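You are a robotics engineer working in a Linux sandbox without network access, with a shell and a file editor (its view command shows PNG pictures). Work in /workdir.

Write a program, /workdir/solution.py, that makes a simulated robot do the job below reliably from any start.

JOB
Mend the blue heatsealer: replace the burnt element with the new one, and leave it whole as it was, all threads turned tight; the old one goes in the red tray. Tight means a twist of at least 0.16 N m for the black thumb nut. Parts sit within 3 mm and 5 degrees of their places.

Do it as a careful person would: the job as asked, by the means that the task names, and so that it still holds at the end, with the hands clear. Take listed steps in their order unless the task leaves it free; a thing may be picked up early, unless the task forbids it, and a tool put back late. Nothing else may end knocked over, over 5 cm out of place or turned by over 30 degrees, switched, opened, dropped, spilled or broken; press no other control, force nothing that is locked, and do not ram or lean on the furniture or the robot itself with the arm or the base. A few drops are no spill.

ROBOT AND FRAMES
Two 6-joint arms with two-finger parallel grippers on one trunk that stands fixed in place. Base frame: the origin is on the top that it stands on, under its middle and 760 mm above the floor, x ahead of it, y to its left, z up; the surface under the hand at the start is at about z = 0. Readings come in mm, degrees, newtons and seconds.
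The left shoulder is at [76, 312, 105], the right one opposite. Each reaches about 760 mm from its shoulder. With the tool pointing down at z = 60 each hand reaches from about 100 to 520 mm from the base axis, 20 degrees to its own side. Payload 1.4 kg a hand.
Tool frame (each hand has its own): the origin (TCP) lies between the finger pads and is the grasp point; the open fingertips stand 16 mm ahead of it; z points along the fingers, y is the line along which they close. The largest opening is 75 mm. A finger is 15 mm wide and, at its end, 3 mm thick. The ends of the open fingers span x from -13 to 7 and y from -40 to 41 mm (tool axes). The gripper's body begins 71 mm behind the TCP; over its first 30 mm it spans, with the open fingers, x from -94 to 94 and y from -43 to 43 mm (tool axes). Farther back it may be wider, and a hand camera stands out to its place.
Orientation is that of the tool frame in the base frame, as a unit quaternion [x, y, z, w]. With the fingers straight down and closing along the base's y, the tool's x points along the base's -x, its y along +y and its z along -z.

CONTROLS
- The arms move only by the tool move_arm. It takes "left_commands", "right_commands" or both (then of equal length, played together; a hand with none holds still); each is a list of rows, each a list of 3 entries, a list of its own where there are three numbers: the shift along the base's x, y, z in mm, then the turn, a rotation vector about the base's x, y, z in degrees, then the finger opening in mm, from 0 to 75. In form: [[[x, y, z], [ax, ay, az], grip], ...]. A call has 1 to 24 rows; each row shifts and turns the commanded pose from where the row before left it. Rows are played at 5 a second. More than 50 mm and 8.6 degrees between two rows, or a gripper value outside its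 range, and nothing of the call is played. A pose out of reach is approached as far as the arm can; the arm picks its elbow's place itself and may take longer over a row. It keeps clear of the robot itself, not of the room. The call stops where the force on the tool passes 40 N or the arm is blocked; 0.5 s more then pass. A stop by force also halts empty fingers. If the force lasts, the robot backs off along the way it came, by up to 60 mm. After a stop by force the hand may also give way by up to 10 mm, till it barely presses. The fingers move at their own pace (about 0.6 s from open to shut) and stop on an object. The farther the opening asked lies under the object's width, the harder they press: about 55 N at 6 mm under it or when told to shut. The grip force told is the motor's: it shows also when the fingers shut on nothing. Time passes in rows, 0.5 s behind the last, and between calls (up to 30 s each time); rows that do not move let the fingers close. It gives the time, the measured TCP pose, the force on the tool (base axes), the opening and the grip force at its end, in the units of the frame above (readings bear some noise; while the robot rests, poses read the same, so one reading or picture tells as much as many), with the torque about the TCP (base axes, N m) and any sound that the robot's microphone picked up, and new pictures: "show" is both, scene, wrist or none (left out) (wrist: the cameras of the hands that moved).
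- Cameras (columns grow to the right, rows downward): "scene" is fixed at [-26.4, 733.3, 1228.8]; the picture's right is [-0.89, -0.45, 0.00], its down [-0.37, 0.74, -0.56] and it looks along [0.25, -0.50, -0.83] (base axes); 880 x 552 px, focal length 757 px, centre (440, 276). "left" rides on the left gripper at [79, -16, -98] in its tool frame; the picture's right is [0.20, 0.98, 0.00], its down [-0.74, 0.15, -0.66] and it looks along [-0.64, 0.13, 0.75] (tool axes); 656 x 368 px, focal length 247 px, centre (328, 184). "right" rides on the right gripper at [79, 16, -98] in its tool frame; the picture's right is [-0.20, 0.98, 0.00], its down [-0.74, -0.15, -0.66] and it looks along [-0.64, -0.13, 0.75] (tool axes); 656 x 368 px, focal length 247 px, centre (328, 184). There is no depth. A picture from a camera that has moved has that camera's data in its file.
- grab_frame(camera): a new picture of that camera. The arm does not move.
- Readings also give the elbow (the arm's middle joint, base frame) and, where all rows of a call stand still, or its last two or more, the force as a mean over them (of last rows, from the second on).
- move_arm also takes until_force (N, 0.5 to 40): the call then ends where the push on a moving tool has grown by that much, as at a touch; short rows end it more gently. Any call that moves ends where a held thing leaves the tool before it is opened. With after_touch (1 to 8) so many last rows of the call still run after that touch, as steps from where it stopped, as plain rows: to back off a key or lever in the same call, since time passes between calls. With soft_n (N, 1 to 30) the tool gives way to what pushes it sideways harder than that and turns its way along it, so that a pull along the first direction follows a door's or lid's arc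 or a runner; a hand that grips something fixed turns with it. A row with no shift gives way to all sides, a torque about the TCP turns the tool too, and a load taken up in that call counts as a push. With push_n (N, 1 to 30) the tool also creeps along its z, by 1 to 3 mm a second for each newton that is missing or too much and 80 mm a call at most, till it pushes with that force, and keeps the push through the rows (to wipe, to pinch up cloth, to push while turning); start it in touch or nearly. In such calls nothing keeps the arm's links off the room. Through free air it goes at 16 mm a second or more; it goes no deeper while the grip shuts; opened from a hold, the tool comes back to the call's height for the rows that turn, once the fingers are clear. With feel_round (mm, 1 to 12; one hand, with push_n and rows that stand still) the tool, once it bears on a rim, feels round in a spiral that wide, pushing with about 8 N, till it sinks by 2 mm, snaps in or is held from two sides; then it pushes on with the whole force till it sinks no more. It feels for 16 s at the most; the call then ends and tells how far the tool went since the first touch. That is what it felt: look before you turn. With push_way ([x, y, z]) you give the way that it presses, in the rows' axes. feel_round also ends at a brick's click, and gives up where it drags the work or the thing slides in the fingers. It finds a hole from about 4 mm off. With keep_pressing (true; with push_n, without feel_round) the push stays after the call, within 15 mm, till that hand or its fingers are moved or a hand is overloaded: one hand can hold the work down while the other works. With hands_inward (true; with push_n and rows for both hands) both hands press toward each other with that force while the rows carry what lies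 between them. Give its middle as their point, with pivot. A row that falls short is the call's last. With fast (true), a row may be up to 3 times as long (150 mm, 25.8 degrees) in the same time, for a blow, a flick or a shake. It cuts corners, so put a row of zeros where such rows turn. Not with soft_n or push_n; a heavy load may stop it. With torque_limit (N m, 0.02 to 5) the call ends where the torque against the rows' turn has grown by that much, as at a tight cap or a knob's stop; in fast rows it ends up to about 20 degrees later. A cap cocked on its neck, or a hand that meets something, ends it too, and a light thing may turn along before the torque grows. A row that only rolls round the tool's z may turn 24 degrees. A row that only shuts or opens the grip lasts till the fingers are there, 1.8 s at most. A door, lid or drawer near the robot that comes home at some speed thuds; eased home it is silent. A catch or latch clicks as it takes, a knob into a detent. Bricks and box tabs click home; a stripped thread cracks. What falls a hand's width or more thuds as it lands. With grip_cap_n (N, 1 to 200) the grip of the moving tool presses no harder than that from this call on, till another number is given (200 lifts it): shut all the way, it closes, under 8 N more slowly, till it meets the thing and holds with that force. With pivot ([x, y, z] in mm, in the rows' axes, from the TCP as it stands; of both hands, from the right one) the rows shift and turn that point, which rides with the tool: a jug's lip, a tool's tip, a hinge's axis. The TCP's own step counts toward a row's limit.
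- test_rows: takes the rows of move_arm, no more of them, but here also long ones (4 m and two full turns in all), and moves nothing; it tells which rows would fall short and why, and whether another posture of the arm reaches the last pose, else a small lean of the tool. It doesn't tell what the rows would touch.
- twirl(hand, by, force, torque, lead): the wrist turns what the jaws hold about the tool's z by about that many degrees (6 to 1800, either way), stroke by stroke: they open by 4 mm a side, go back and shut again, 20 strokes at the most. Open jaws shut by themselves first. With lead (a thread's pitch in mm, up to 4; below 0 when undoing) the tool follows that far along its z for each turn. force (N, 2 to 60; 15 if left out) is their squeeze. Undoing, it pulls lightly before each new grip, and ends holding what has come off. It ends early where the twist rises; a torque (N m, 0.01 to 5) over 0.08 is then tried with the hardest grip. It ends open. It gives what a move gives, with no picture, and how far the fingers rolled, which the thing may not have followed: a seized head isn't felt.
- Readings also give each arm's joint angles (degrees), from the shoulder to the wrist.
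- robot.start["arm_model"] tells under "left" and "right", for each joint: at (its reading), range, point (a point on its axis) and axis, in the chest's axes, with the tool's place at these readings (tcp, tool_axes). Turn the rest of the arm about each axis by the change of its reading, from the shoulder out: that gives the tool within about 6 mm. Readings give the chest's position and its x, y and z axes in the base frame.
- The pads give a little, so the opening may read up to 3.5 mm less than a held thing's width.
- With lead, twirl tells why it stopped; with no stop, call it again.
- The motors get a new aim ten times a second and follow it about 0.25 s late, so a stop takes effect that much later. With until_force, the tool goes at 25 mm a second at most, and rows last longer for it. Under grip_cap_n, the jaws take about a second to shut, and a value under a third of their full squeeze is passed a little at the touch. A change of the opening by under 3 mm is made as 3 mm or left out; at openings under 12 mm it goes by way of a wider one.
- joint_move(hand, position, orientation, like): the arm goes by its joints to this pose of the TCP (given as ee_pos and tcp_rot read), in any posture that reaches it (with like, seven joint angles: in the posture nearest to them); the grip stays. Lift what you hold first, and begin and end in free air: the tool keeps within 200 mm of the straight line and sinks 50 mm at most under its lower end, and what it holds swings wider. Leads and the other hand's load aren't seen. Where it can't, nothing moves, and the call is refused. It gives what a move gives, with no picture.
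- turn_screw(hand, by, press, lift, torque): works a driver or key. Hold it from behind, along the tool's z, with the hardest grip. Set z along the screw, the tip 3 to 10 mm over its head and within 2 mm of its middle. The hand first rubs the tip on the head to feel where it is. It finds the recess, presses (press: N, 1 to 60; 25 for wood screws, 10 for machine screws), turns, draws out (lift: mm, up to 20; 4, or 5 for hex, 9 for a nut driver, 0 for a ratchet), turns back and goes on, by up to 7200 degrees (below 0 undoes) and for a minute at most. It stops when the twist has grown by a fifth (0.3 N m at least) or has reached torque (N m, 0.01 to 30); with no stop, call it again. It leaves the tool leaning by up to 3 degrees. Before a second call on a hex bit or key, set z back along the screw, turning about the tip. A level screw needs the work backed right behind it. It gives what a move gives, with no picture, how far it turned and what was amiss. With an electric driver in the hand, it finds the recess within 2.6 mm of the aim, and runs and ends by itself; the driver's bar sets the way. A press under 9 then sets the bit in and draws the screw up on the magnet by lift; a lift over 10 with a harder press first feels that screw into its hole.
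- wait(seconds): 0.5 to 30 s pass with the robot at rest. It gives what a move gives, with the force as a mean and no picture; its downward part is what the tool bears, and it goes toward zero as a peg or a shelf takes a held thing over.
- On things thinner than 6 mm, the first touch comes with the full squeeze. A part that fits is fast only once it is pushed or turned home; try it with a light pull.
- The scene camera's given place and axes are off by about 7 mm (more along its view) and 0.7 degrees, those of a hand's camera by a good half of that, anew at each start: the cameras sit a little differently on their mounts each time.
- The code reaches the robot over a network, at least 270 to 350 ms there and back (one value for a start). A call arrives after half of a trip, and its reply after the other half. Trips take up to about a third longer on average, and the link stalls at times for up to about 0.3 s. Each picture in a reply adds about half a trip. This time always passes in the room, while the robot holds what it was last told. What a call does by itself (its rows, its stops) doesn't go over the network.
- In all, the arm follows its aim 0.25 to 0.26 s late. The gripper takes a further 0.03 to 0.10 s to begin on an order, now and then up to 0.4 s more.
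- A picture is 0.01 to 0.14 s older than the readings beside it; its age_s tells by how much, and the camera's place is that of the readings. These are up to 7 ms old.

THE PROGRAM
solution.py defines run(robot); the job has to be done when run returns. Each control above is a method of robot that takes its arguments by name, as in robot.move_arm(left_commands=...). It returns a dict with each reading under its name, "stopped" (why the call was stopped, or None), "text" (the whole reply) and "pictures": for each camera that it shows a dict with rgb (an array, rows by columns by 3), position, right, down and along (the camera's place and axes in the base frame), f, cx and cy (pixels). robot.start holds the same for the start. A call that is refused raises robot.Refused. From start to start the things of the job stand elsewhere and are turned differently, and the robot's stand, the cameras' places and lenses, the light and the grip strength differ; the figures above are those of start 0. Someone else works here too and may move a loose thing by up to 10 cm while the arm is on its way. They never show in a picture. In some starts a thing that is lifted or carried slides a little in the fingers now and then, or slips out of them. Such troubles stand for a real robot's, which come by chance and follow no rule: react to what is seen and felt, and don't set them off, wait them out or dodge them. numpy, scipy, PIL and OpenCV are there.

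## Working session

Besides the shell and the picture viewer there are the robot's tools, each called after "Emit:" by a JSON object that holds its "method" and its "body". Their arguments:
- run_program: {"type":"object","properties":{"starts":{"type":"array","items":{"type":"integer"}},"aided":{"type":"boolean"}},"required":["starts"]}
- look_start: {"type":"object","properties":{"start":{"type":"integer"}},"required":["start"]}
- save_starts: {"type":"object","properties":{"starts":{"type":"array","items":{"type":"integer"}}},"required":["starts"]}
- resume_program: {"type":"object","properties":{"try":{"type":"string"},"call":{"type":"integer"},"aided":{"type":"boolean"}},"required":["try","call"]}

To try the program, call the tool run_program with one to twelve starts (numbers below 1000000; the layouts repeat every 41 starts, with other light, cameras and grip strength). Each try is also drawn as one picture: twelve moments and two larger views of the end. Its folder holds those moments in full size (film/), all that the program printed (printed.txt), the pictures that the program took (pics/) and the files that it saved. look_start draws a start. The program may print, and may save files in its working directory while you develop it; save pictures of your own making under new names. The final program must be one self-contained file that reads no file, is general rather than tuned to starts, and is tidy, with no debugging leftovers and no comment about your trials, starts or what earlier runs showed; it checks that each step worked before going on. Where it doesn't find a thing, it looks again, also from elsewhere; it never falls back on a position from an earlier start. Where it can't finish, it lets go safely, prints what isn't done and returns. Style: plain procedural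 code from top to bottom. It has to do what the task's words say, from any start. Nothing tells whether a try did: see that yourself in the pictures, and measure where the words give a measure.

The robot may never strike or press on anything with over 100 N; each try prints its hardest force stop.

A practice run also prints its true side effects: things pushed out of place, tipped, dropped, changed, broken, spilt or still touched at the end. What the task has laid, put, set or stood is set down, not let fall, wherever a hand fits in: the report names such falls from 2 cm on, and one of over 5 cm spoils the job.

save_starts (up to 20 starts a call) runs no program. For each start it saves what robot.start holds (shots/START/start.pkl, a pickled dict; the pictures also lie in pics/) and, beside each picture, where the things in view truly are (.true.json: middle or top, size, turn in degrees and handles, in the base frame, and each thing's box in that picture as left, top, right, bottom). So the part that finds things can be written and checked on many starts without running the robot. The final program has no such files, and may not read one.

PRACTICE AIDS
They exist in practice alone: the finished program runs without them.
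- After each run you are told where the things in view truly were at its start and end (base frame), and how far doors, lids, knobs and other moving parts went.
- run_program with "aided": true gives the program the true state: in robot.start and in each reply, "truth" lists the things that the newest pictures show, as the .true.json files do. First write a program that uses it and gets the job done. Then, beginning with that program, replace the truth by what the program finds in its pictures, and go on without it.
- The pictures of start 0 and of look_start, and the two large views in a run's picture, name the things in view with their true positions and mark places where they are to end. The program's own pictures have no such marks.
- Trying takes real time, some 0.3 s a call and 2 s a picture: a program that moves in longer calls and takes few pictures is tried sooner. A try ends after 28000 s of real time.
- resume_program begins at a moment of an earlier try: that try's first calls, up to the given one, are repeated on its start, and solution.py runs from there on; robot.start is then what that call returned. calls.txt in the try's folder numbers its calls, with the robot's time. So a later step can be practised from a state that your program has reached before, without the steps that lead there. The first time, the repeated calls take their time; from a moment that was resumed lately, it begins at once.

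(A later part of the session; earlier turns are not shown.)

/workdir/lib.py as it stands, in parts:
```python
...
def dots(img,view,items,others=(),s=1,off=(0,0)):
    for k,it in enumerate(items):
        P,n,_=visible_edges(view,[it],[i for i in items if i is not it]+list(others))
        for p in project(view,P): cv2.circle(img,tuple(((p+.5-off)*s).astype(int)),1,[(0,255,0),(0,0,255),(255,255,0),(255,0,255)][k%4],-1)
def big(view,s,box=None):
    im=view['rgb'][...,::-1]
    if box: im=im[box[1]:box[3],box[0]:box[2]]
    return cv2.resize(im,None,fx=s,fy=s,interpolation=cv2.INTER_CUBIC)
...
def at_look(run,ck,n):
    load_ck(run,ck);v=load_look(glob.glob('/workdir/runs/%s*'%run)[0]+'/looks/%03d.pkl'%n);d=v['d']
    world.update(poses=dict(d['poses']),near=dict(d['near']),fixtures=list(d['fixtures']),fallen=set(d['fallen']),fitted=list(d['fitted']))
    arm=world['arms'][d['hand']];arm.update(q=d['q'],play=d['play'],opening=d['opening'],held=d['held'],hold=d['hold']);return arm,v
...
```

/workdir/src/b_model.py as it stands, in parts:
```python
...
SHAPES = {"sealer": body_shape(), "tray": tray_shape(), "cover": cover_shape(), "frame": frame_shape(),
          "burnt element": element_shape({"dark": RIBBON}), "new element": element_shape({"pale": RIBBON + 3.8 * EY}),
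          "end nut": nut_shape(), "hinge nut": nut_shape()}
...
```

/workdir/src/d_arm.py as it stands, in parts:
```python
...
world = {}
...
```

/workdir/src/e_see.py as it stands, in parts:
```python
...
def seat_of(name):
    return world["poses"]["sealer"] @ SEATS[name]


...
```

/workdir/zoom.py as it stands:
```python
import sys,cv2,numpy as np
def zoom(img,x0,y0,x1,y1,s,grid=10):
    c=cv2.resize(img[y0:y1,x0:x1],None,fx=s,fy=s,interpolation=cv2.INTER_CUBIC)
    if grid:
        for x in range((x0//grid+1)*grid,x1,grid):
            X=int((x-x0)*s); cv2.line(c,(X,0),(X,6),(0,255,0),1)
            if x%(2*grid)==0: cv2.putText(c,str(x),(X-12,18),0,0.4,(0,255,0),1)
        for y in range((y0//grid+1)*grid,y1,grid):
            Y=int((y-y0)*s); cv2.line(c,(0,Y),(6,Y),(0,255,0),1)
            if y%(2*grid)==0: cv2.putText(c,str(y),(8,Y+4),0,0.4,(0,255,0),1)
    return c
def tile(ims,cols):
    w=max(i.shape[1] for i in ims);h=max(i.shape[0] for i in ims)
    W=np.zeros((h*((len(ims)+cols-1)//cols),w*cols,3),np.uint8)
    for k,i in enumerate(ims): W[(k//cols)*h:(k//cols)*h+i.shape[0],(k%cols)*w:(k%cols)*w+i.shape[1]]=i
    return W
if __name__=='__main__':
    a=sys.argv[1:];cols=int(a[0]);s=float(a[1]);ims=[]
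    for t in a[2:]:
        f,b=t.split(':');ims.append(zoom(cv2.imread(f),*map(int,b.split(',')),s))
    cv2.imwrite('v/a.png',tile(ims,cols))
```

View /workdir/start0/pics/000_scene.png

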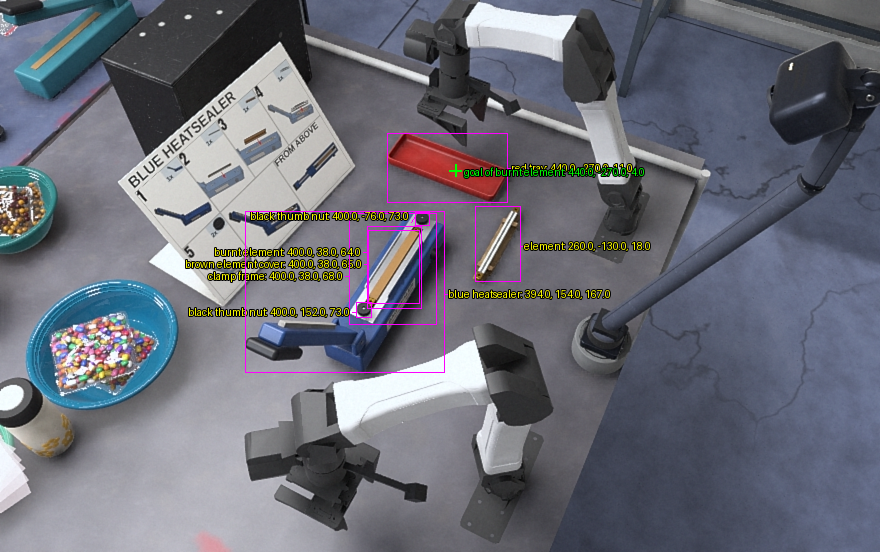

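```bash
cd /workdir && ls runs | tail -12; cat lib.py vd.py ed.py | head -120; awk '/===== fit the new element/,0' runs/018_start8/log.txt | cut -c1-230 | head -120
```

```text
013_start8
014_start0
014_start4
015_start0
016_start0
017_start0
018_start0
018_start18
018_start22
018_start4
018_start6
018_start8
import glob,pickle,json,os,sys
for _f in sorted(glob.glob('/workdir/src/*.py')): exec(compile(open(_f).read(),_f,'exec'))
np.set_printoptions(suppress=True, precision=2, linewidth=170)
from zoom import zoom,tile
def start(n): return pickle.load(open('/workdir/shots/%d/start.pkl'%n,'rb'))
def true_things(n): return json.load(open(glob.glob('/workdir/shots/%d/pics/*scene.true.json'%n)[0]))['things']
def sealer_of(n):
    c=[t for t in true_things(n) if t['name']=='blue heatsealer'][0]['centre'];return flat(c[0]+6,c[1]-116,0,90)
def cam_pose(p): return pose(p['position'],Rotation.from_matrix(np.array([p['right'],p['down'],p['along']]).T).as_matrix())
def load_look(fn):
    d=pickle.load(open(fn,'rb'));rgb=cv2.imdecode(d['png'],1)
    v=make_view(dict(rgb=rgb,f=d['f'],cx=328,cy=184),d['pose']);v['mask']=finger_mask(d['hand'],v,d['mount'],d['opening']);v['d']=d
    return v
def wire(img,view,T,lo,hi,s=1,col=(0,255,0),off=(0,0)):
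    import itertools
    C=np.array(list(itertools.product(*zip(lo,hi))),float)
    for i in range(8):
        for j in range(i):
            if bin(i^j).count('1')==1:
                P=apply(T,np.linspace(C[i],C[j],12));ok=(P-view['pose'][:3,3])@view['pose'][:3,2]>10
                u=((project(view,P[ok])+.5-off)*s*8).astype(np.int32)
                if len(u)>1: cv2.polylines(img,[u],False,col,1,cv2.LINE_AA,3)
def dots(img,view,items,others=(),s=1,off=(0,0)):
    for k,it in enumerate(items):
        P,n,_=visible_edges(view,[it],[i for i in items if i is not it]+list(others))
        for p in project(view,P): cv2.circle(img,tuple(((p+.5-off)*s).astype(int)),1,[(0,255,0),(0,0,255),(255,255,0),(255,0,255)][k%4],-1)
def big(view,s,box=None):
    im=view['rgb'][...,::-1]
    if box: im=im[box[1]:box[3],box[0]:box[2]]
    return cv2.resize(im,None,fx=s,fy=s,interpolation=cv2.INTER_CUBIC)
ALL=['sealer','burnt element','cover','frame','end nut','hinge nut']
def items_at(S,names=ALL): return [(SHAPES[n],S@SEATS.get(n,np.eye(4))) for n in names]
def load_ck(run,name):
    w,d=pickle.load(open(glob.glob('/workdir/runs/%s*'%run)[0]+'/ck_%s.pkl'%name,'rb'));world.clear();world.update(w);return world
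def at_look(run,ck,n):
    load_ck(run,ck);v=load_look(glob.glob('/workdir/runs/%s*'%run)[0]+'/looks/%03d.pkl'%n);d=v['d']
    world.update(poses=dict(d['poses']),near=dict(d['near']),fixtures=list(d['fixtures']),fallen=set(d['fallen']),fitted=list(d['fitted']))
    arm=world['arms'][d['hand']];arm.update(q=d['q'],play=d['play'],opening=d['opening'],held=d['held'],hold=d['hold']);return arm,v
def rel(T): g=inv(world['poses']['sealer'])@T;return '(%.1f %.1f %.1f|%.1f %.1f %.1f)'%(*g[:3,3],*Rotation.from_matrix(g[:3,:3]).as_euler('xyz',degrees=True))
from lib import *
# usage: vd.py run cols scale n...  : looks with the model drawn in
run=sys.argv[1];cols=int(sys.argv[2]);s=float(sys.argv[3]);ims=[]
for n in sys.argv[4:]:
    v=load_look(glob.glob('runs/%s*'%run)[0]+'/looks/%03d.pkl'%int(n));im=big(v,s).copy();d=v['d']
    its=[(SHAPES[k],T) for k,T in d['poses'].items()]
    try: dots(im,v,its,s=s)
    except Exception as e: print(e)
    cv2.putText(im,n,(5,20),0,.7,(0,255,0),2);ims.append(im)
cv2.imwrite('v/a.png',tile(ims,cols))
import re
def sub(fn,a,b,count=1):
    fn='/workdir/'+(fn if fn in('dev.py','lib.py') else 'src/'+fn);s=open(fn).read()
    assert s.count(a)>=1,('missing',fn,a[:60])
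    assert count!=1 or s.count(a)==1,('many',fn,a[:60])
    open(fn,'w').write(s.replace(a,b))
def setf(fn,name,text):
    """replace top-level function"""
    fn='/workdir/src/'+fn;s=open(fn).read()
    m=re.search(r'^def %s\(.*?(?=^\S|\Z)'%name,s[:],re.S|re.M) if False else None
    i=s.index('\ndef %s('%name)+1
    m=re.search(r'\n\n\n(?=\S)|\n*\Z',s[i:]);j=i+m.start()
    open(fn,'w').write(s[:i]+text.strip('\n')+s[j:] if text else s[:i]+s[i+m.end():])
[205|475] ===== fit the new element
[205|475]   grip new element x -45 pitch 20 at (-168.0 140.6 14.7|0.2 0.0 -0.1)
[205|475]   plan 4
[207|482]   look 42 sealer sp 2.4 [ 0.4 -0.1  0.1  0.1 -0.3  0.2] 0.98 n135
[207|482]     check new element True 0.94 n195 (-168.4 140.5 14.7|-0.1 0.1 -0.1) [([210.0, -230.0, 18.0], -90.0, 0)]
[209|485]   look 43 sealer sp 2.0 [ 0.4 -0.1 -0.1 -0.  -0.   0.1] 0.99 n122
[209|485]     check new element True 0.96 n211 (-168.9 140.7 15.0|-0.1 0.2 -0.1) [([210.0, -230.0, 18.0], -90.0, 0)]
[214|492]   look 44 sealer sp 2.0 [ 0.4  0.  -0.2  0.   0.1  0.1] 0.97 n140
[214|492]     held new element 0.92 n106 (-168.4 139.9 24.4|-0.1 0.1 0.0) slid [ 0.3 -0.3  0.2 -0.   0.1  0. ] [([211.0, -230.0, 27.0], -90.0, 0)]
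[214|492]   took new element opening 10.7 {7 calls}
[215|498]   carried to (0.0 0.0 78.0|0.0 0.0 0.0) at (-0.7 1.2 85.6|0.3 0.2 0.4) {1 calls}
[217|501]   look 45 sealer sp 1.8 [ 0.2 -0.3  0.2  0.  -0.  -0.1] 1.00 n102
[217|501]     held new element 0.93 n111 (-1.1 0.1 80.7|0.3 -2.0 -0.0) slid [ 0.3 -0.   0.2  0.  -0.3 -0. ] [([350.0, -63.0, 84.0], -90.0, 2)]
[222|507]       creep True want [ 0.1  0.  13.5 -0.1 -0.  20.5] got [ 0.2 -0.1 14.4  0.1 -0.3 21.2] F [ 1.3 -0.3 -0.6] {5 calls}
[223|508]   look 46 sealer sp 1.8 [-0.1  0.3  0.2  0.   0.  -0. ] 1.00 n101
[223|508]     held new element 0.92 n106 (-0.1 -0.3 77.7|0.1 -2.2 -0.1) slid [-0.1 -0.   0.1  0.  -0.  -0. ] [([351.0, -62.0, 81.0], -90.0, 2)]
[224|509]       creep True want [ 0.1  0.  13.5 -0.1 -0.  20.5] got [ 0.  -0.4 14.3 -0.1 -0.4 21.2] F [ 0.3  0.6 -0.6] {1 calls}
[226|512]       creep True want [ 0.1  0.  11.2 -0.1 -0.  18.2] got [ 0.3 -0.2 11.1  0.2 -0.  18. ] F [ 1.   1.2 -0.2] {2 calls}
[227|513]       creep True want [ 0.1  0.   8.8 -0.1 -0.  15.8] got [-0.   0.4  9.4 -0.2  0.4 16.3] F [ 1.  -0.5  0. ] {1 calls}
[230|516]       creep False want [ 0.1  0.   6.5 -0.1 -0.  13.5] got [-0.2  0.6  5.2 -0.3  0.7 12.2] F [-1.1 -0.9 -0.7] {3 calls}
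[231|517]   look 47 sealer sp 1.8 [ 0.2  0.1 -0.2  0.   0.  -0. ] 0.98 n112
[231|517]     held new element 0.93 n107 (-0.5 0.8 68.9|0.1 -2.1 0.0) slid [-0.2  0.   0.   0.   0.1 -0.1] [([349.0, -62.0, 72.0], -90.0, 2)]
[231|517]   sink (6.5, 13.5) True {7 calls}
[232|519]       creep True want [ 0.   0.   6.5 -0.  -0.  11.2] got [-0.5  0.5  6.5 -0.6  0.6 12. ] F [-0.9 -0.9 -0.1] {1 calls}
[233|520]       creep True want [ 0.   0.   6.5 -0.  -0.   8.8] got [0.2 0.1 6.9 0.2 0.2 9.6] F [-1.2 -1.8 -0.9] {1 calls}
[236|523]       creep False want [ 0.  -0.   6.5  0.   0.   6.5] got [ 0.1  0.   6.5  0.1 -0.6  5.1] F [ 0.9 -0.5  0.3] {3 calls}
[237|524]   look 48 sealer sp 1.8 [ 0.   0.2  0.1  0.   0.1 -0. ] 0.98 n107
[237|524]     held new element 0.93 n107 (0.1 -0.1 65.9|0.3 0.4 -0.2) slid [-0.   0.   0.1  0.  -0.1  0. ] [([350.0, -62.0, 69.0], -90.0, 1)]
[237|524]   sink (6.5, 6.5) True {6 calls}
[238|526]       creep True want [ 0.  -0.   4.3  0.   0.   4.3] got [0.1 0.3 4.5 0.1 0.5 3.7] F [ 0.7  0.5 -0.3] {1 calls}
[241|529]       creep False want [ 0.  -0.   2.2  0.   0.   2.2] got [0.2 0.  1.8 0.2 0.5 1.6] F [-1.1 -2.  -0.8] {3 calls}
[244|532]       creep False want [ 0. -0.  0.  0.  0.  0.] got [0.7 0.4 0.9 0.7 1.  1.1] F [-0.3 -1.3  0.6] {3 calls}
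[245|534]   look 49 sealer sp 1.7 [-0.2  0.5 -0.4  0.   0.1  0. ] 0.99 n116
[245|534]     held new element 0.88 n103 (0.3 0.4 61.6|0.0 -0.2 0.2) slid [ 0.   0.   0.2  0.  -0.1  0. ] [([350.0, -61.0, 64.0], -90.0, 0)]
[245|534]   sink (0.0, 0.0) True {8 calls}
[248|538]   look 50 sealer sp 1.8 [-0.4 -0.1  0.3  0.   0.   0.1] 0.98 n107
[248|538]     check new element True 0.96 n199 (0.3 0.2 61.1|-0.7 0.3 0.2) [([350.0, -61.0, 64.0], -90.0, 0)]
[248|538] == checkpoint 7 call 248 look 50
[248|538] ===== fit the cover
[248|538]   grip cover x -45 pitch 20 at (41.6 99.9 -0.5|-0.2 -0.1 -0.2)
[248|538]   plan 4
[250|543]   look 51 sealer sp 1.8 [-0.2 -0.3  0.3 -0.1 -0.1  0.1] 0.98 n226
[250|543]     check cover True 0.98 n175 (41.6 100.0 -0.5|-0.2 -0.1 -0.1) [([250.0, -21.0, 5.0], -90.0, 0)]
[252|546]   look 52 sealer sp 1.8 [-0.3  0.2 -0.9  0.1 -0.5  0. ] 0.88 n181
[252|546]     check cover True 0.93 n161 (41.5 100.0 -0.1|0.1 -0.1 -0.2) [([250.0, -21.0, 5.0], -90.0, 0)]
[256|552]   look 53 sealer sp 1.8 [ 0.4 -0.1 -0.7 -0.  -0.3  0. ] 0.90 n191
[256|552]     held cover 0.97 n98 (42.5 99.3 10.3|-0.1 -0.1 -0.2) slid [ 0.3 -0.3  1.5 -0.2 -0.2  0. ] [([251.0, -19.0, 15.0], -90.0, 0)]
[256|552]   took cover opening 16.6 {6 calls}
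[257|557]   carried to (0.0 0.2 73.5|0.0 0.0 0.2) at (-1.0 -0.4 83.3|0.2 0.2 0.2) {1 calls}
[259|559]   look 54 sealer sp 1.8 [0.1 0.1 0.1 0.  0.1 0. ] 0.93 n141
[259|559]     held cover 0.93 n94 (-2.3 0.0 76.6|0.2 -1.9 0.3) slid [-1.2  0.   0.1  0.3  0.  -0. ] [([350.0, -63.0, 81.0], -90.0, 2)]
[265|566]       creep True want [ 0.1  0.   9.  -0.1  0.5 16. ] got [ 0.7 -0.2  8.8  0.5  0.2 15.8] F [0.4 0.9 1. ] {6 calls}
[266|568]   look 55 sealer sp 1.8 [0.2 0.3 0.2 0.1 0.1 0. ] 0.93 n137
[266|568]     held cover 0.90 n93 (0.2 -0.0 72.1|0.2 -2.3 0.1) slid [-0.  -0.   0.1  0.2 -0.  -0. ] [([350.0, -60.0, 77.0], -90.0, 2)]
[267|569]       creep True want [ 0.1  0.   9.  -0.1  0.5 16. ] got [ 0.2 -0.2  8.5  0.   0.  15.6] F [0.7 0.4 0.7] {1 calls}
[269|572]       creep True want [ 0.1  0.   6.7 -0.1  0.5 13.7] got [-0.  -0.3  6.6 -0.2  0.3 13.3] F [-0.2 -0.3 -0.4] {2 calls}
[271|574]       creep True want [ 0.1  0.   4.3 -0.1  0.5 11.3] got [ 0.3 -0.1  3.8  0.1  0.3 10.9] F [0.2 0.2 0.5] {2 calls}
[273|576]       creep True want [ 0.1  0.   2.  -0.1  0.5  9. ] got [0.4 0.1 1.7 0.3 0.6 8.5] F [0.3 0.1 0.5] {2 calls}
[274|577]   look 56 sealer sp 1.7 [ 0.   0.2  0.3  0.1  0.  -0. ] 0.93 n147
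[274|577]     held cover 0.91 n89 (1.5 0.4 64.7|-0.0 -2.2 0.1) slid [ 1.1 -0.1 -0.1 -0.2  0.1 -0. ] [([350.0, -60.0, 70.0], -90.0, 2)]
[274|577]   sink (2.0, 9.0) True {7 calls}
[275|579]       creep True want [ 0.   0.   2.  -0.   0.5  6.7] got [0.8 0.2 1.1 0.7 0.7 6.9] F [-1.4 -0.6 -1. ] {1 calls}
[277|581]       creep True want [ 0.   0.   2.  -0.   0.5  4.3] got [0.1 0.6 1.8 0.1 0.5 4.4] F [-0.7 -1.3 -0.2] {2 calls}
[278|582]       creep True want [ 0.   0.   2.  -0.   0.5  2. ] got [-0.2  0.1  1.9 -0.2 -0.   2.6] F [-1.7 -1.  -1. ] {1 calls}
[279|583]   look 57 sealer sp 1.7 [-0.1  0.2 -0.2  0.   0.1 -0. ] 0.94 n151
[279|583]     held cover 0.90 n88 (0.1 -0.3 62.7|0.1 -0.2 -0.1) slid [ 0.1 -0.  -0.1 -0.1 -0.  -0. ] [([350.0, -62.0, 68.0], -90.0, 0)]
[279|583]   sink (2.0, 2.0) True {5 calls}
[280|585]       creep True want [ 0.   0.   0.  -0.   0.5  0. ] got [0.5 0.  0.5 0.5 0.6 0.8] F [ 0.9  0.9 -0.2] {1 calls}
[281|586]   look 58 sealer sp 1.5 [-0.  -0.1  0.4  0.   0.   0.1] 0.97 n159
[281|586]     held cover 0.91 n89 (0.7 0.4 60.3|-0.1 -0.1 0.2) slid [ 0.1 -0.  -0.1 -0.1  0.  -0. ] [([350.0, -61.0, 65.0], -90.0, 0)]
[281|586]   sink (0.0, 0.0) True {2 calls}
[284|591]   look 59 sealer sp 1.8 [0.3 0.4 0.1 0.1 0.1 0. ] 0.93 n144
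[284|591]     check cover True 0.98 n176 (0.6 0.5 59.9|-0.0 0.0 0.0) [([349.0, -61.0, 65.0], -90.0, 0)]
[284|591] == checkpoint 8 call 284 look 59
[284|591] ===== fit the frame
[284|591]   grip frame x -50 pitch 20 at (95.1 168.3 0.1|-0.1 -0.0 -0.0)
[284|591]   plan 4
[286|596]   look 60 sealer sp 1.9 [-0.6  0.6 -1.4  0.  -0.2  0.1] 0.94 n210
[286|596]     check frame True 1.00 n275 (95.2 168.4 0.3|-0.1 0.0 -0.0) [([182.0, 33.0, 6.0], -90.0, 0)]
[288|599]   look 61 sealer sp 1.8 [ 0.2  0.1 -0.6  0.  -0.2  0. ] 0.92 n172
[288|599]     check frame True 0.96 n284 (95.1 168.6 0.5|-0.0 0.0 -0.0) [([182.0, 33.0, 6.0], -90.0, 0)]
[292|605]   look 62 sealer sp 1.8 [ 0.7 -0.1 -0.6 -0.  -0.3 -0. ] 0.90 n163
[292|605]     held frame 0.94 n253 (92.1 170.2 5.9|0.0 0.3 -0.1) slid [-0.6 -0.6 -0.1 -0.2 -0.2 -0.3] [([180.0, 30.0, 12.0], -90.0, 0)]
[292|605]   took frame opening 47.2 {6 calls}
[294|614]   carried to (0.0 0.0 83.5|0.0 0.0 0.0) at (-1.5 0.7 89.5|0.4 0.4 -0.2) {2 calls}
[296|616]   look 63 sealer sp 1.8 [0.2 0.3 0.3 0.  0.1 0.1] 0.93 n182
[296|616]     held frame 0.95 n255 (-1.8 0.4 84.6|0.2 -1.3 0.0) slid [-0. -0.  0.  0.  0.  0.] [([349.0, -64.0, 91.0], -90.0, 1)]
[299|620]       creep True want [ 0.1 -0.  17.  -0.1  0.  24. ] got [ 0.   0.2 17.6 -0.1 -0.2 24.4] F [ 0.6 -0.3 -1.5] {3 calls}
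[300|621]   look 64 sealer sp 1.6 [-0.   0.5 -0.1 -0.1  0.1  0.1] 0.97 n172
[300|621]     held frame 0.94 n253 (-0.4 -0.0 82.9|-0.0 -1.7 -0.2) slid [-0. -0. -0. -0.  0.  0.] [([350.0, -62.0, 89.0], -90.0, 2)]
[304|626]       creep True want [ 0.1 -0.  17.  -0.1  0.  24. ] got [ 0.1  0.2 17.3  0.   0.3 23.8] F [-0.2 -1.2 -1.8] {4 calls}
[305|627]       creep True want [ 0.1 -0.  14.7 -0.1  0.  21.7] got [ 0.4  0.  14.7  0.2  0.1 21.7] F [ 1.1  0.5 -0.6] {1 calls}
[308|631]       creep False want [ 0.1 -0.  12.3 -0.1  0.  19.3] got [ 0.2  0.3 11.9  0.1  0.3 18.7] F [ 0.6  0.6 -1.1] {3 calls}
[309|632]       creep True want [ 0.1 -0.  10.  -0.1  0.  17. ] got [ 0.4  0.2  9.5  0.3  0.6 16.5] F [-0.4 -0.2 -1.8] {1 calls}
[310|633]   look 65 sealer sp 1.7 [ 0.2 -0.   0.2  0.1  0.1 -0. ] 0.95 n204
[310|633]     held frame 0.97 n255 (0.4 0.6 74.7|0.1 -1.7 0.2) slid [ 0.1  0.  -0.1  0.1 -0.   0. ] [([349.0, -62.0, 81.0], -90.0, 2)]
[310|633]   sink (10.0, 17.0) True {6 calls}
[311|635]       creep True want [ 0.   0.  10.  -0.  -0.  14.7] got [-0.8 -0.2  9.4 -0.8 -0.1 14.7] F [-0.1  0.2 -0.4] {1 calls}
[314|638]       creep False want [ 0.   0.  10.  -0.  -0.  12.3] got [-0.5  0.8  9.9 -0.5  0.5 10.5] F [ 0.1 -0.4 -1.4] {3 calls}
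[315|639]       creep True want [ 0. -0. 10.  0.  0. 10.] got [-0.4  0.7  9.6 -0.4  0.4 10.2] F [-1.1 -0.5 -0.5] {1 calls}
[316|640]   look 66 sealer sp 1.7 [ 0.3  0.2 -0.2 -0.   0.2  0.1] 0.94 n218
[316|640]     held frame 0.96 n250 (-0.4 0.6 72.2|0.1 -0.1 -0.1) slid [-0.   0.   0.   0.1  0.   0. ] [([349.0, -62.0, 79.0], -90.0, 0)]
[316|640]   sink (10.0, 10.0) True {6 calls}
[319|644]       creep False want [ 0. -0.  8.  0.  0.  8.] got [-0.4  0.5  7.1 -0.4  1.   6.3] F [-0.5  0.1 -1.4] {3 calls}
[321|646]       creep True want [ 0. -0.  6.  0.  0.  6.] got [0.1 0.6 5.7 0.1 0.4 5.3] F [-1.4  0.3 -3.3] {2 calls}
[323|649]       creep True want [ 0. -0.  4.  0.  0.  4.] got [0.2 0.6 4.  0.2 0.7 3.7] F [ 1.4  0.8 -1. ] {2 calls}
[326|652]       creep False want [ 0. -0.  2.  0.  0.  2.] got [0.1 0.8 1.6 0.1 0.5 1.3] F [-0.2 -0.3 -1. ] {3 calls}
[327|653]       creep True want [ 0. -0.  0.  0.  0.  0.] got [ 0.5 -0.1  0.3  0.5  0.4  0.6] F [ 1.1  1.1 -0.4] {1 calls}
[328|654]   look 67 sealer sp 1.7 [-0.1 -0.   0.4  0.2 -0.  -0. ] 0.92 n240
[328|654]     held frame 0.95 n244 (0.5 0.1 62.1|-0.1 -0.1 0.1) slid [-0.  -0.   0.1 -0.  -0.  -0. ] [([350.0, -61.0, 68.0], -90.0, 0)]
[328|654]   sink (0.0, 0.0) True {12 calls}
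[331|659]   look 68 sealer sp 1.8 [-0.1  0.2 -0.1 -0.   0.   0.1] 0.92 n261
[331|659]     check frame True 1.00 n269 (0.3 0.1 61.8|-0.1 0.0 0.2) [([350.0, -61.0, 68.0], -90.0, 0)]
[331|659] == checkpoint 9 call 331 look 68
[331|659] ===== screw the end nut on
[331|659]   span -66 114
[331|659] ## Traceback (most recent call last):
  File "solution.py", line 1723, in run
    if not persist(step,world['arms'][hand],name): print('NOT DONE',index);break
           ~~~~~~~^^^^^^^^^^^^^^^^^^^^^^^^^^^^^^^
```

```bash
cd /workdir && awk '/===== fit the new element/,0' runs/018_start0/log.txt | grep -v creep | cut -c1-200 | head -50; echo; awk '/===== fit the new element/,0' runs/018_start6/log.txt | grep -v creep | cut -c1-200 | head -30
```

```text
[218|479] ===== fit the new element
[218|479]   grip new element x -45 pitch 20 at (-167.3 140.3 13.9|-0.0 0.1 -0.3)
[218|479]   plan 4
[220|485]   look 42 sealer sp 2.3 [ 0.6  0.2  0.1  0.  -0.   0.2] 0.93 n123
[220|485]     check new element True 0.84 n192 (-168.3 139.7 14.6|0.1 0.1 -0.1) [([260.0, -130.0, 18.0], -90.0, 0)]
[222|487]   look 43 sealer sp 2.1 [ 0.5  0.1 -0.5  0.1  0.1  0.1] 0.92 n119
[222|487]     check new element True 0.87 n187 (-169.0 140.0 15.3|0.3 0.2 -0.1) [([260.0, -130.0, 18.0], -90.0, 0)]
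[229|497]   look 44 sealer sp 2.0 [ 0.6 -0.2 -0.6 -0.   0.   0. ] 0.85 n129
[229|497]     held new element 0.72 n91 (-169.0 139.2 24.4|-0.3 0.4 -0.1) slid [-0.8 -0.3  0.3 -0.1  0.5  0.1] [([261.0, -130.0, 26.0], -90.0, 0)]
[229|497]   took new element opening 10.9 {9 calls}
[230|503]   carried to (0.0 0.0 78.0|0.0 0.0 0.0) at (-0.1 1.3 86.7|-0.0 -0.2 0.4) {1 calls}
[232|506]   look 45 sealer sp 2.0 [ 0.2  0.1  0.2 -0.1  0.  -0.1] 0.90 n103
[232|506]     held new element 0.82 n100 (-1.6 0.0 78.9|0.2 -2.5 -0.4) slid [-0.1  0.2  0.9 -0.  -0.7  0.1] [([400.0, 37.0, 81.0], -91.0, 2)]
[239|514]   look 46 sealer sp 1.9 [-0.1  0.3  0.1 -0.1  0.1 -0. ] 0.90 n93
[239|514]     held new element 0.83 n101 (0.6 0.1 77.1|-0.0 -2.8 0.3) slid [ 0.3  0.3  1.  -0.  -0.6  0.2] [([400.0, 39.0, 78.0], -90.0, 2)]
[256|533]   look 47 sealer sp 1.9 [ 0.2  0.4  0.  -0.1  0.2 -0. ] 0.94 n108
[256|533]     held new element 0.82 n94 (-0.3 0.8 70.5|0.1 -2.7 0.3) slid [-0.2  0.3  1.1  0.  -0.5  0.2] [([400.0, 38.0, 70.0], -90.0, 1)]
[256|533]   sink (6.5, 13.5) True {8 calls}
[265|543]   look 48 sealer sp 1.9 [ 0.2  0.3 -0.2 -0.   0.2 -0.1] 0.94 n104
[265|543]     held new element 0.83 n95 (-0.4 0.2 67.2|0.2 -0.2 0.2) slid [-0.2  0.1  0.3 -0.  -0.   0. ] [([400.0, 38.0, 67.0], -90.0, 2)]
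[265|543]   sink (6.5, 6.5) True {9 calls}
[273|552]   look 49 sealer sp 1.8 [-0.1  0.3 -0.8 -0.1  0.3 -0. ] 0.93 n103
[273|552]     held new element 0.82 n97 (-0.1 0.3 64.3|-0.3 -1.8 0.1) slid [ 0.2 -0.   1.1 -0.1 -1.6  0. ] [([400.0, 38.0, 64.0], -90.0, 0)]
[297|579]   sink (0.0, 0.0) False {32 calls}
[299|582]   look 50 sealer sp 2.0 [ 0.2  0.   0.  -0.1  0.1 -0.1] 0.87 n88
[299|582]     held new element 0.80 n96 (-0.6 -1.8 79.9|-0.2 -3.5 -0.0) slid [ 0.4 -0.1  1.1 -0.1 -1.6 -0. ] [([402.0, 38.0, 79.0], -91.0, 1)]
[305|589]   look 51 sealer sp 1.9 [-0.  -0.   0.2 -0.   0.1 -0. ] 0.82 n84
[305|589]     held new element 0.80 n96 (0.3 -0.9 76.3|-0.3 -2.2 -0.0) slid [ 0.  -0.   0.1 -0.1 -0.1 -0. ] [([401.0, 39.0, 76.0], -91.0, 0)]
[325|611]   look 52 sealer sp 1.9 [ 0.3 -0.1 -0.  -0.1  0.2 -0.1] 0.91 n98
[325|611]     held new element 0.81 n94 (-0.0 0.5 70.8|0.0 -2.2 0.1) slid [-0.1  0.1  0.4 -0.1 -0.1  0. ] [([400.0, 38.0, 70.0], -90.0, 1)]
[325|611]   sink (6.5, 13.5) True {6 calls}
[334|622]   look 53 sealer sp 1.9 [-0.   0.  -0.4  0.1  0.1 -0.1] 0.87 n87
[334|622]     held new element 0.79 n91 (0.0 0.3 68.9|-0.2 -0.2 0.2) slid [-0.1  0.   0.2 -0.1 -0.1  0.1] [([400.0, 38.0, 68.0], -90.0, 2)]
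[336|624]   look 54 sealer sp 1.6 [ 0.  -0.1 -0.  -0.   0.1  0. ] 0.96 n98
[336|624]     held new element 0.85 n101 (-0.1 0.3 66.6|-0.1 -1.2 0.3) slid [-0.1 -0.1  0.8 -0.  -1.1 -0.1] [([400.0, 38.0, 66.0], -90.0, 1)]
[336|624]   sink (6.5, 6.5) True {11 calls}
[346|636]   look 55 sealer sp 1.9 [-0.3  0.2 -0.8 -0.   0.2 -0. ] 0.92 n95
[346|636]     held new element 0.86 n102 (0.0 0.2 64.8|-0.2 -2.1 0.1) slid [ 0.1 -0.   1.5 -0.  -2.1  0. ] [([400.0, 38.0, 64.0], -90.0, 0)]
[370|662]   sink (0.0, 0.0) False {34 calls}
[372|666]   look 56 sealer sp 2.0 [ 0.1 -0.6  0.3 -0.  -0.  -0. ] 0.87 n79
[372|666]     held new element 0.92 n111 (0.2 -2.1 81.7|-0.2 -3.5 -0.1) slid [ 0.2 -0.2  0.8 -0.1 -1.4 -0.1] [([402.0, 38.0, 81.0], -91.0, 2)]
[381|676]   look 57 sealer sp 2.0 [-0.5 -0.6  0.2  0.  -0.   0. ] 0.93 n79
[381|676]     held new element 0.89 n106 (0.6 -0.0 76.6|-0.1 -2.4 -0.1) slid [ 0.1 -0.  -0.2 -0.1 -0.1 -0. ] [([400.0, 38.0, 76.0], -91.0, 1)]
[400|697]   look 58 sealer sp 1.9 [-0.  -0.1  0.  -0.   0.1  0. ] 0.88 n83
[400|697]     held new element 0.82 n102 (0.1 0.5 70.1|0.1 -2.5 0.2) slid [ 0.1  0.1  0.7 -0.  -0.4  0.1] [([400.0, 38.0, 69.0], -90.0, 1)]
[400|697]   sink (6.5, 13.5) True {5 calls}
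[410|708]   look 59 sealer sp 2.0 [-0.1  0.3 -0.6 -0.   0.  -0. ] 0.89 n83
[410|708]     held new element 0.84 n104 (0.1 0.4 68.5|0.0 -0.1 0.0) slid [-0.2  0.   0.1 -0.   0.1  0. ] [([400.0, 38.0, 68.0], -90.0, 2)]
[410|708]   sink (6.5, 6.5) True {10 calls}
[419|718]   look 60 sealer sp 1.9 [ 0.2  0.1 -0.5  0.1  0.1 -0. ] 0.89 n84

[209|460] ===== fit the new element
[209|460]   grip new element x -45 pitch 20 at (-168.4 140.6 14.8|-0.8 -0.1 -0.0)
[209|460]   plan 4
[211|467]   look 41 sealer sp 2.3 [ 0.5  0.1 -0.1  0.1 -0.2  0.2] 0.97 n130
[211|467]     check new element True 0.91 n194 (-168.4 140.2 14.8|-1.3 0.2 -0.1) [([210.0, -130.0, 18.0], -90.0, 0)]
[213|469]   look 42 sealer sp 1.9 [ 0.3  0.  -0.3  0.  -0.1  0.2] 0.98 n123
[213|469]     check new element True 0.94 n194 (-169.0 140.4 15.6|-1.4 0.4 -0.2) [([210.0, -130.0, 18.0], -90.0, 0)]
[218|476]   look 43 sealer sp 1.9 [ 0.4 -0.4 -0.2 -0.  -0.   0.1] 0.99 n138
[218|476]     held new element 0.91 n105 (-168.9 139.8 25.0|-0.2 -0.4 -0.2) slid [ 0.5 -0.1  0.4 -0.1 -0.3  0.2] [([211.0, -130.0, 27.0], -90.0, 0)]
[218|476]   took new element opening 10.5 {7 calls}
[219|483]   carried to (0.0 0.0 78.0|0.0 0.0 0.0) at (0.6 2.1 86.4|0.3 -0.0 0.1) {1 calls}
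[221|485]   look 44 sealer sp 2.0 [-0.  -0.  -0.1 -0.1  0.1  0. ] 0.97 n100
[221|485]     held new element 0.91 n104 (1.0 1.3 79.1|0.2 -2.1 0.2) slid [ 0.2  0.1  0.8  0.  -0.6  0.1] [([349.0, 39.0, 80.0], -90.0, 1)]
[236|501]   look 45 sealer sp 1.9 [ 0.2  0.   0.1 -0.1  0.  -0.1] 0.98 n105
[236|501]     held new element 0.92 n102 (-0.4 0.8 74.7|0.2 -2.1 0.0) slid [-0.1  0.   0.3  0.  -0.1 -0. ] [([350.0, 38.0, 76.0], -90.0, 1)]
[247|513]   look 46 sealer sp 1.9 [-0.   0.1  0.2 -0.   0.1 -0. ] 0.98 n112
[247|513]     held new element 0.91 n102 (-0.0 0.3 69.4|0.1 -2.0 -0.0) slid [-0.1  0.   0.  -0.   0.1 -0. ] [([350.0, 38.0, 70.0], -90.0, 1)]
[247|513]   sink (6.5, 13.5) True {6 calls}
[253|520]   look 47 sealer sp 1.9 [ 0.4  0.3 -0.1 -0.1  0.1 -0. ] 0.93 n103
[253|520]     held new element 0.92 n101 (0.0 0.0 66.7|-0.0 0.1 0.1) slid [-0.1  0.   0.1 -0.   0.  -0. ] [([350.0, 39.0, 68.0], -90.0, 1)]
[253|520]   sink (6.5, 6.5) True {6 calls}
[261|528]   look 48 sealer sp 1.9 [-0.1  0.1 -0.7 -0.1  0.1  0. ] 0.94 n107
[261|528]     held new element 0.85 n97 (0.4 0.2 62.3|-0.2 -1.1 -0.0) slid [ 0.3 -0.1  0.3 -0.1 -1.   0. ] [([350.0, 39.0, 64.0], -90.0, 0)]
[268|536]   look 49 sealer sp 1.9 [ 0.2 -0.  -0.4 -0.1  0.   0.1] 0.96 n109
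[268|536]     held new element 0.86 n99 (0.2 0.3 63.0|0.3 -1.3 0.1) slid [ 0.   0.1  1.5  0.  -1.4  0. ] [([350.0, 39.0, 64.0], -90.0, 0)]
[281|550]   look 50 sealer sp 1.9 [ 0.3  0.1 -0.6 -0.   0.  -0.1] 0.93 n100
[281|550]     held new element 0.88 n100 (0.1 -0.1 63.3|0.1 -1.3 0.2) slid [-0.1  0.1  1.2  0.  -1.1 -0. ] [([351.0, 39.0, 64.0], -90.0, 0)]
[285|555]   look 51 sealer sp 1.8 [-0.2  0.5 -0.4 -0.   0.   0. ] 0.95 n103
[285|555]     held new element 0.86 n101 (0.1 -0.1 62.8|-0.3 -1.0 0.2) slid [ 0.1 -0.   0.5 -0.1 -1.   0.1] [([351.0, 39.0, 64.0], -90.0, 0)]
[288|558]   sink (0.0, 0.0) False {35 calls}
```

```bash
cd /workdir && awk '/===== fit the new element/,0' runs/018_start22/log.txt | grep -v "creep\|sealer sp" | cut -c1-200 | head -70
```

```text
[214|457] ===== fit the new element
[214|457]   grip new element x -45 pitch 20 at (-168.1 140.6 14.3|-0.1 -0.3 0.0)
[214|457]   plan 4
[216|464]     check new element True 0.93 n209 (-168.3 140.4 14.5|-0.9 0.1 -0.1) [([210.0, -80.0, 18.0], -90.0, 0)]
[218|466]     check new element True 0.90 n190 (-169.2 140.6 15.3|-1.0 0.3 -0.1) [([210.0, -80.0, 18.0], -90.0, 0)]
[224|474]     held new element 0.92 n104 (-169.2 140.2 24.2|-0.2 0.4 0.1) slid [-0.1 -0.1  0.4 -0.   0.6  0.2] [([210.0, -80.0, 26.0], -90.0, 1)]
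[224|474]   took new element opening 10.8 {8 calls}
[225|480]   carried to (0.0 0.0 78.0|0.0 0.0 0.0) at (-2.1 1.2 86.8|0.0 0.4 0.2) {1 calls}
[227|483]     held new element 0.93 n100 (-0.8 -0.5 79.0|0.2 -2.3 -0.1) slid [ 0.6  0.1  0.7  0.  -0.8  0.1] [([351.0, 88.0, 81.0], -90.0, 2)]
[230|486]     held new element 0.93 n99 (-0.9 0.0 78.6|-0.0 -2.6 -0.1) slid [ 0.2  0.1  0.5  0.  -0.4  0. ] [([350.0, 87.0, 80.0], -90.0, 2)]
[253|511]     held new element 0.92 n99 (-0.4 0.3 70.2|0.1 -2.4 0.1) slid [-0.   0.1  0.4  0.  -0.2  0. ] [([350.0, 88.0, 71.0], -90.0, 1)]
[253|511]   sink (6.5, 13.5) True {10 calls}
[261|520]     held new element 0.92 n99 (0.1 0.3 67.0|0.1 -0.5 0.1) slid [ 0.1  0.   0.2  0.  -0.2  0. ] [([350.0, 88.0, 68.0], -90.0, 1)]
[261|520]   sink (6.5, 6.5) True {8 calls}
[271|531]     held new element 0.90 n99 (0.5 0.2 62.9|-0.0 -1.4 0.2) slid [ 0.1  0.1  0.9 -0.  -1.1  0.1] [([350.0, 89.0, 64.0], -90.0, 0)]
[278|539]     held new element 0.89 n97 (0.5 0.1 63.0|0.2 -1.5 0.2) slid [ 0.1 -0.   1.  -0.1 -1.3  0. ] [([350.0, 89.0, 64.0], -90.0, 0)]
[291|553]     held new element 0.89 n97 (0.5 -0.1 63.1|0.2 -1.6 0.3) slid [ 0.1  0.   1.  -0.1 -1.3  0. ] [([351.0, 89.0, 64.0], -90.0, 0)]
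[295|557]     held new element 0.90 n100 (0.3 -0.1 62.7|-0.1 -1.2 0.2) slid [-0.1 -0.   0.9 -0.1 -1.2 -0. ] [([351.0, 89.0, 64.0], -90.0, 0)]
[298|561]   sink (0.0, 0.0) False {37 calls}
[300|564]     held new element 0.88 n99 (0.3 -0.5 78.6|-0.1 -2.4 0.0) slid [ 0.1 -0.1  0.6 -0.  -0.7 -0.1] [([351.0, 89.0, 80.0], -90.0, 1)]
[303|568]     held new element 0.89 n100 (-0.7 -0.5 76.6|0.0 -2.2 -0.1) slid [ 0.   0.   0.2 -0.  -0.1 -0. ] [([351.0, 88.0, 77.0], -90.0, 1)]
[324|591]     held new element 0.90 n101 (-1.1 0.6 67.1|0.2 -2.2 -0.2) slid [-0.1  0.   0.4  0.  -0.1 -0.1] [([350.0, 87.0, 67.0], -90.0, 1)]
[324|591]   sink (6.5, 13.5) True {7 calls}
[332|600]     held new element 0.89 n99 (-0.4 0.5 67.2|-0.1 -0.3 -0.1) slid [-0.2  0.1  0.  -0.   0.1  0. ] [([350.0, 88.0, 68.0], -90.0, 1)]
[332|600]   sink (6.5, 6.5) True {8 calls}
[342|611]     held new element 0.87 n94 (0.1 0.0 63.1|-0.1 -1.2 0.0) slid [ 0.1 -0.1  0.6 -0.  -1.1 -0. ] [([350.0, 89.0, 64.0], -90.0, 0)]
[349|618]     held new element 0.90 n101 (0.2 0.1 63.1|-0.0 -1.3 0.1) slid [ 0.1 -0.   0.9 -0.  -1.2 -0.1] [([350.0, 89.0, 64.0], -90.0, 0)]
[365|636]     held new element 0.92 n107 (0.1 -0.1 63.2|-0.1 -1.2 0.1) slid [ 0.  -0.   1.  -0.  -1.3 -0. ] [([351.0, 89.0, 64.0], -90.0, 0)]
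[368|640]   sink (0.0, 0.0) False {36 calls}
[370|643]     held new element 0.92 n107 (0.3 -0.1 79.9|0.1 -2.2 0.1) slid [ 0.2 -0.1  0.  -0.1 -0.3 -0. ] [([350.0, 89.0, 81.0], -90.0, 1)]
[374|648]     held new element 0.91 n108 (0.0 -0.3 77.4|-0.1 -2.4 -0.0) slid [ 0.1 -0.  -0.1 -0.  -0.  -0. ] [([351.0, 88.0, 78.0], -90.0, 1)]
[384|659]     held new element 0.89 n106 (-1.0 0.2 68.1|0.2 -1.6 -0.3) slid [-0.1 -0.1 -0.3 -0.   0.3 -0.1] [([350.0, 87.0, 69.0], -90.0, 1)]
[384|659]   sink (6.5, 13.5) True {10 calls}
[392|668]     held new element 0.89 n107 (-0.5 -0.1 66.3|0.0 0.1 -0.1) slid [ 0.   0.  -0.1 -0.   0.   0. ] [([350.0, 88.0, 68.0], -90.0, 1)]
[392|668]   sink (6.5, 6.5) True {8 calls}
[401|678]     held new element 0.89 n107 (0.1 -0.1 62.7|-0.1 -1.0 0.1) slid [-0.   0.1  0.8  0.  -0.7  0. ] [([350.0, 89.0, 64.0], -90.0, 0)]
[411|689]     held new element 0.90 n108 (-0.1 -0.3 63.1|-0.0 -1.0 0.1) slid [-0.1  0.1  1.   0.1 -0.9  0. ] [([351.0, 89.0, 64.0], -90.0, 0)]
[421|700]     held new element 0.91 n111 (0.0 -0.1 63.3|0.0 -1.0 0.2) slid [-0.   0.1  1.   0.  -1.   0.1] [([351.0, 89.0, 64.0], -90.0, 0)]
[427|706]   sink (0.0, 0.0) False {35 calls}
[429|709]     held new element 0.89 n105 (0.5 -0.5 80.8|0.1 -3.4 -0.0) slid [ 0.3 -0.   0.7 -0.  -1.2  0. ] [([351.0, 89.0, 81.0], -90.0, 2)]
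[433|714]     held new element 0.87 n108 (-0.4 -0.7 76.4|-0.0 -2.2 -0.1) slid [ 0.1 -0.1 -0.2 -0.1 -0.  -0.1] [([351.0, 88.0, 77.0], -90.0, 1)]
[457|740]     held new element 0.88 n108 (-0.5 -0.3 69.6|-0.1 -2.0 0.1) slid [ 0.  -0.1 -0.4 -0.   0.3 -0.1] [([351.0, 88.0, 71.0], -90.0, 1)]
[457|740]   sink (6.5, 13.5) True {10 calls}
[464|748]     held new element 0.85 n102 (-0.0 -0.1 66.5|0.1 0.1 -0.1) slid [-0.  -0.1 -0.3 -0.   0.2 -0. ] [([350.0, 88.0, 68.0], -90.0, 1)]
[464|748]   sink (6.5, 6.5) True {7 calls}
[472|757]     held new element 0.89 n107 (0.1 -0.3 62.1|-0.1 -0.6 -0.1) slid [-0.1 -0.   0.3  0.  -0.4 -0.1] [([350.0, 89.0, 64.0], -90.0, 0)]
[476|762]     held new element 0.85 n101 (0.2 -0.3 62.0|-0.4 -0.6 -0.1) slid [ 0.  -0.   0.1 -0.  -0.1 -0. ] [([350.0, 89.0, 64.0], -90.0, 0)]
[480|766]     held new element 0.86 n102 (0.0 -0.3 62.8|-0.1 -0.7 -0.0) slid [-0.1  0.1  1.   0.  -0.6  0. ] [([351.0, 89.0, 64.0], -90.0, 0)]
[493|781]     held new element 0.89 n106 (-0.2 0.0 63.0|0.2 -0.7 0.2) slid [-0.1  0.1  0.7  0.  -0.5 -0. ] [([350.0, 89.0, 64.0], -90.0, 0)]
[493|781] ## trouble: the right hand cannot reach where it has to
[495|790]   carried to (-170.0 185.0 0.0|0.0 0.0 0.0) at (-168.0 186.4 12.2|-0.1 -0.4 0.5) {2 calls}
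[496|792]     held new element 0.88 n105 (-167.4 186.1 11.8|-0.1 -0.2 0.5) slid [ 0.1 -0.1 -0.7 -0.1  0.3 -0. ] [([165.0, -79.0, 12.0], -89.0, 0)]
[501|800]    TRUTH moved element [165.0, -79.0, 12.0] [167.0, -81.0, 4.0] -90.0
[501|800]     check new element True 0.97 n204 (-169.5 184.1 2.7|-0.9 0.9 0.1) [([167.0, -81.0, 4.0], -90.0, 0)]
[501|800]   grip new element x -45 pitch 20 at (-169.5 184.1 2.7|-0.9 0.9 0.1)
[503|803]     check new element True 0.92 n185 (-170.3 184.5 2.8|-1.4 0.8 0.1) [([167.0, -81.0, 4.0], -90.0, 0)]
[505|805]     check new element True 0.91 n189 (-170.5 184.5 2.4|-1.8 0.7 -0.1) [([167.0, -81.0, 4.0], -90.0, 0)]
[509|811]     held new element 0.95 n103 (-169.3 183.5 10.8|-0.1 -0.3 -0.2) slid [ 1.1  0.1 -0.  -0.  -0.2  0.2] [([168.0, -80.0, 12.0], -90.0, 0)]
[509|811]   took new element opening 10.8 {6 calls}
[511|820]   carried to (0.0 0.0 78.0|0.0 0.0 0.0) at (-1.9 0.3 87.9|-0.2 0.1 0.0) {2 calls}
[513|822]     held new element 0.92 n99 (-0.9 0.5 78.9|0.4 -2.6 -0.1) slid [ 0.8  0.   0.8 -0.  -1.   0. ] [([350.0, 88.0, 80.0], -90.0, 1)]
[516|826]     held new element 0.90 n98 (0.0 -1.0 77.8|0.2 -2.3 -0.0) slid [ 0.1  0.1  0.3  0.  -0.3  0.1] [([352.0, 88.0, 78.0], -90.0, 1)]
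[538|849]     held new element 0.90 n99 (0.0 -0.6 71.9|-0.1 -3.8 -0.1) slid [-0.  -0.   1.3  0.  -1.3 -0.1] [([351.0, 88.0, 72.0], -90.0, 2)]
[542|854]     held new element 0.88 n97 (-0.1 -0.7 71.7|-0.3 -3.4 -0.2) slid [ 0.  -0.   0.7 -0.1 -1.  -0. ] [([351.0, 88.0, 73.0], -90.0, 2)]
[546|859]     held new element 0.89 n99 (-0.1 -0.2 69.0|0.3 -2.1 0.2) slid [-0.1  0.1  0.1  0.   0.   0.1] [([351.0, 88.0, 70.0], -90.0, 1)]
[546|859]   sink (6.5, 13.5) True {16 calls}
[555|869]     held new element 0.90 n96 (-0.3 0.1 65.4|0.1 0.2 0.1) slid [-0.1  0.1 -0.1  0.   0.1  0.1] [([350.0, 88.0, 66.0], -90.0, 1)]
[555|869]   sink (6.5, 6.5) True {9 calls}
[565|880]     held new element 0.89 n97 (0.3 0.2 63.0|-0.1 -1.4 -0.0) slid [ 0.4 -0.1  0.9 -0.1 -1.3  0. ] [([350.0, 89.0, 64.0], -90.0, 0)]
[572|888]     held new element 0.87 n99 (0.4 0.2 63.0|0.3 -1.4 0.1) slid [ 0.2 -0.   1.  -0.  -1.3 -0. ] [([350.0, 89.0, 64.0], -90.0, 0)]
```

```bash
cd /workdir && cat > t1.py <<'E'
from lib import *
ims=[]
for run,ck,n in (('018_start0',6,44),('018_start0',6,49),('018_start22',6,48)):
    arm,v=at_look(run,ck,n)
    box=(230,20,430,300)
    im=big(v,3,box).copy();ims.append(im.copy())
    T=world['poses']['new element']
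    if n>44: T=seat_of('new element')
    dots(im,v,[(SHAPES['new element'],T)],s=3,off=box[:2]);ims.append(im)
cv2.imwrite('v/a.png',tile(ims[:4],4))
E
python t1.py
```

```text
(no output)
```

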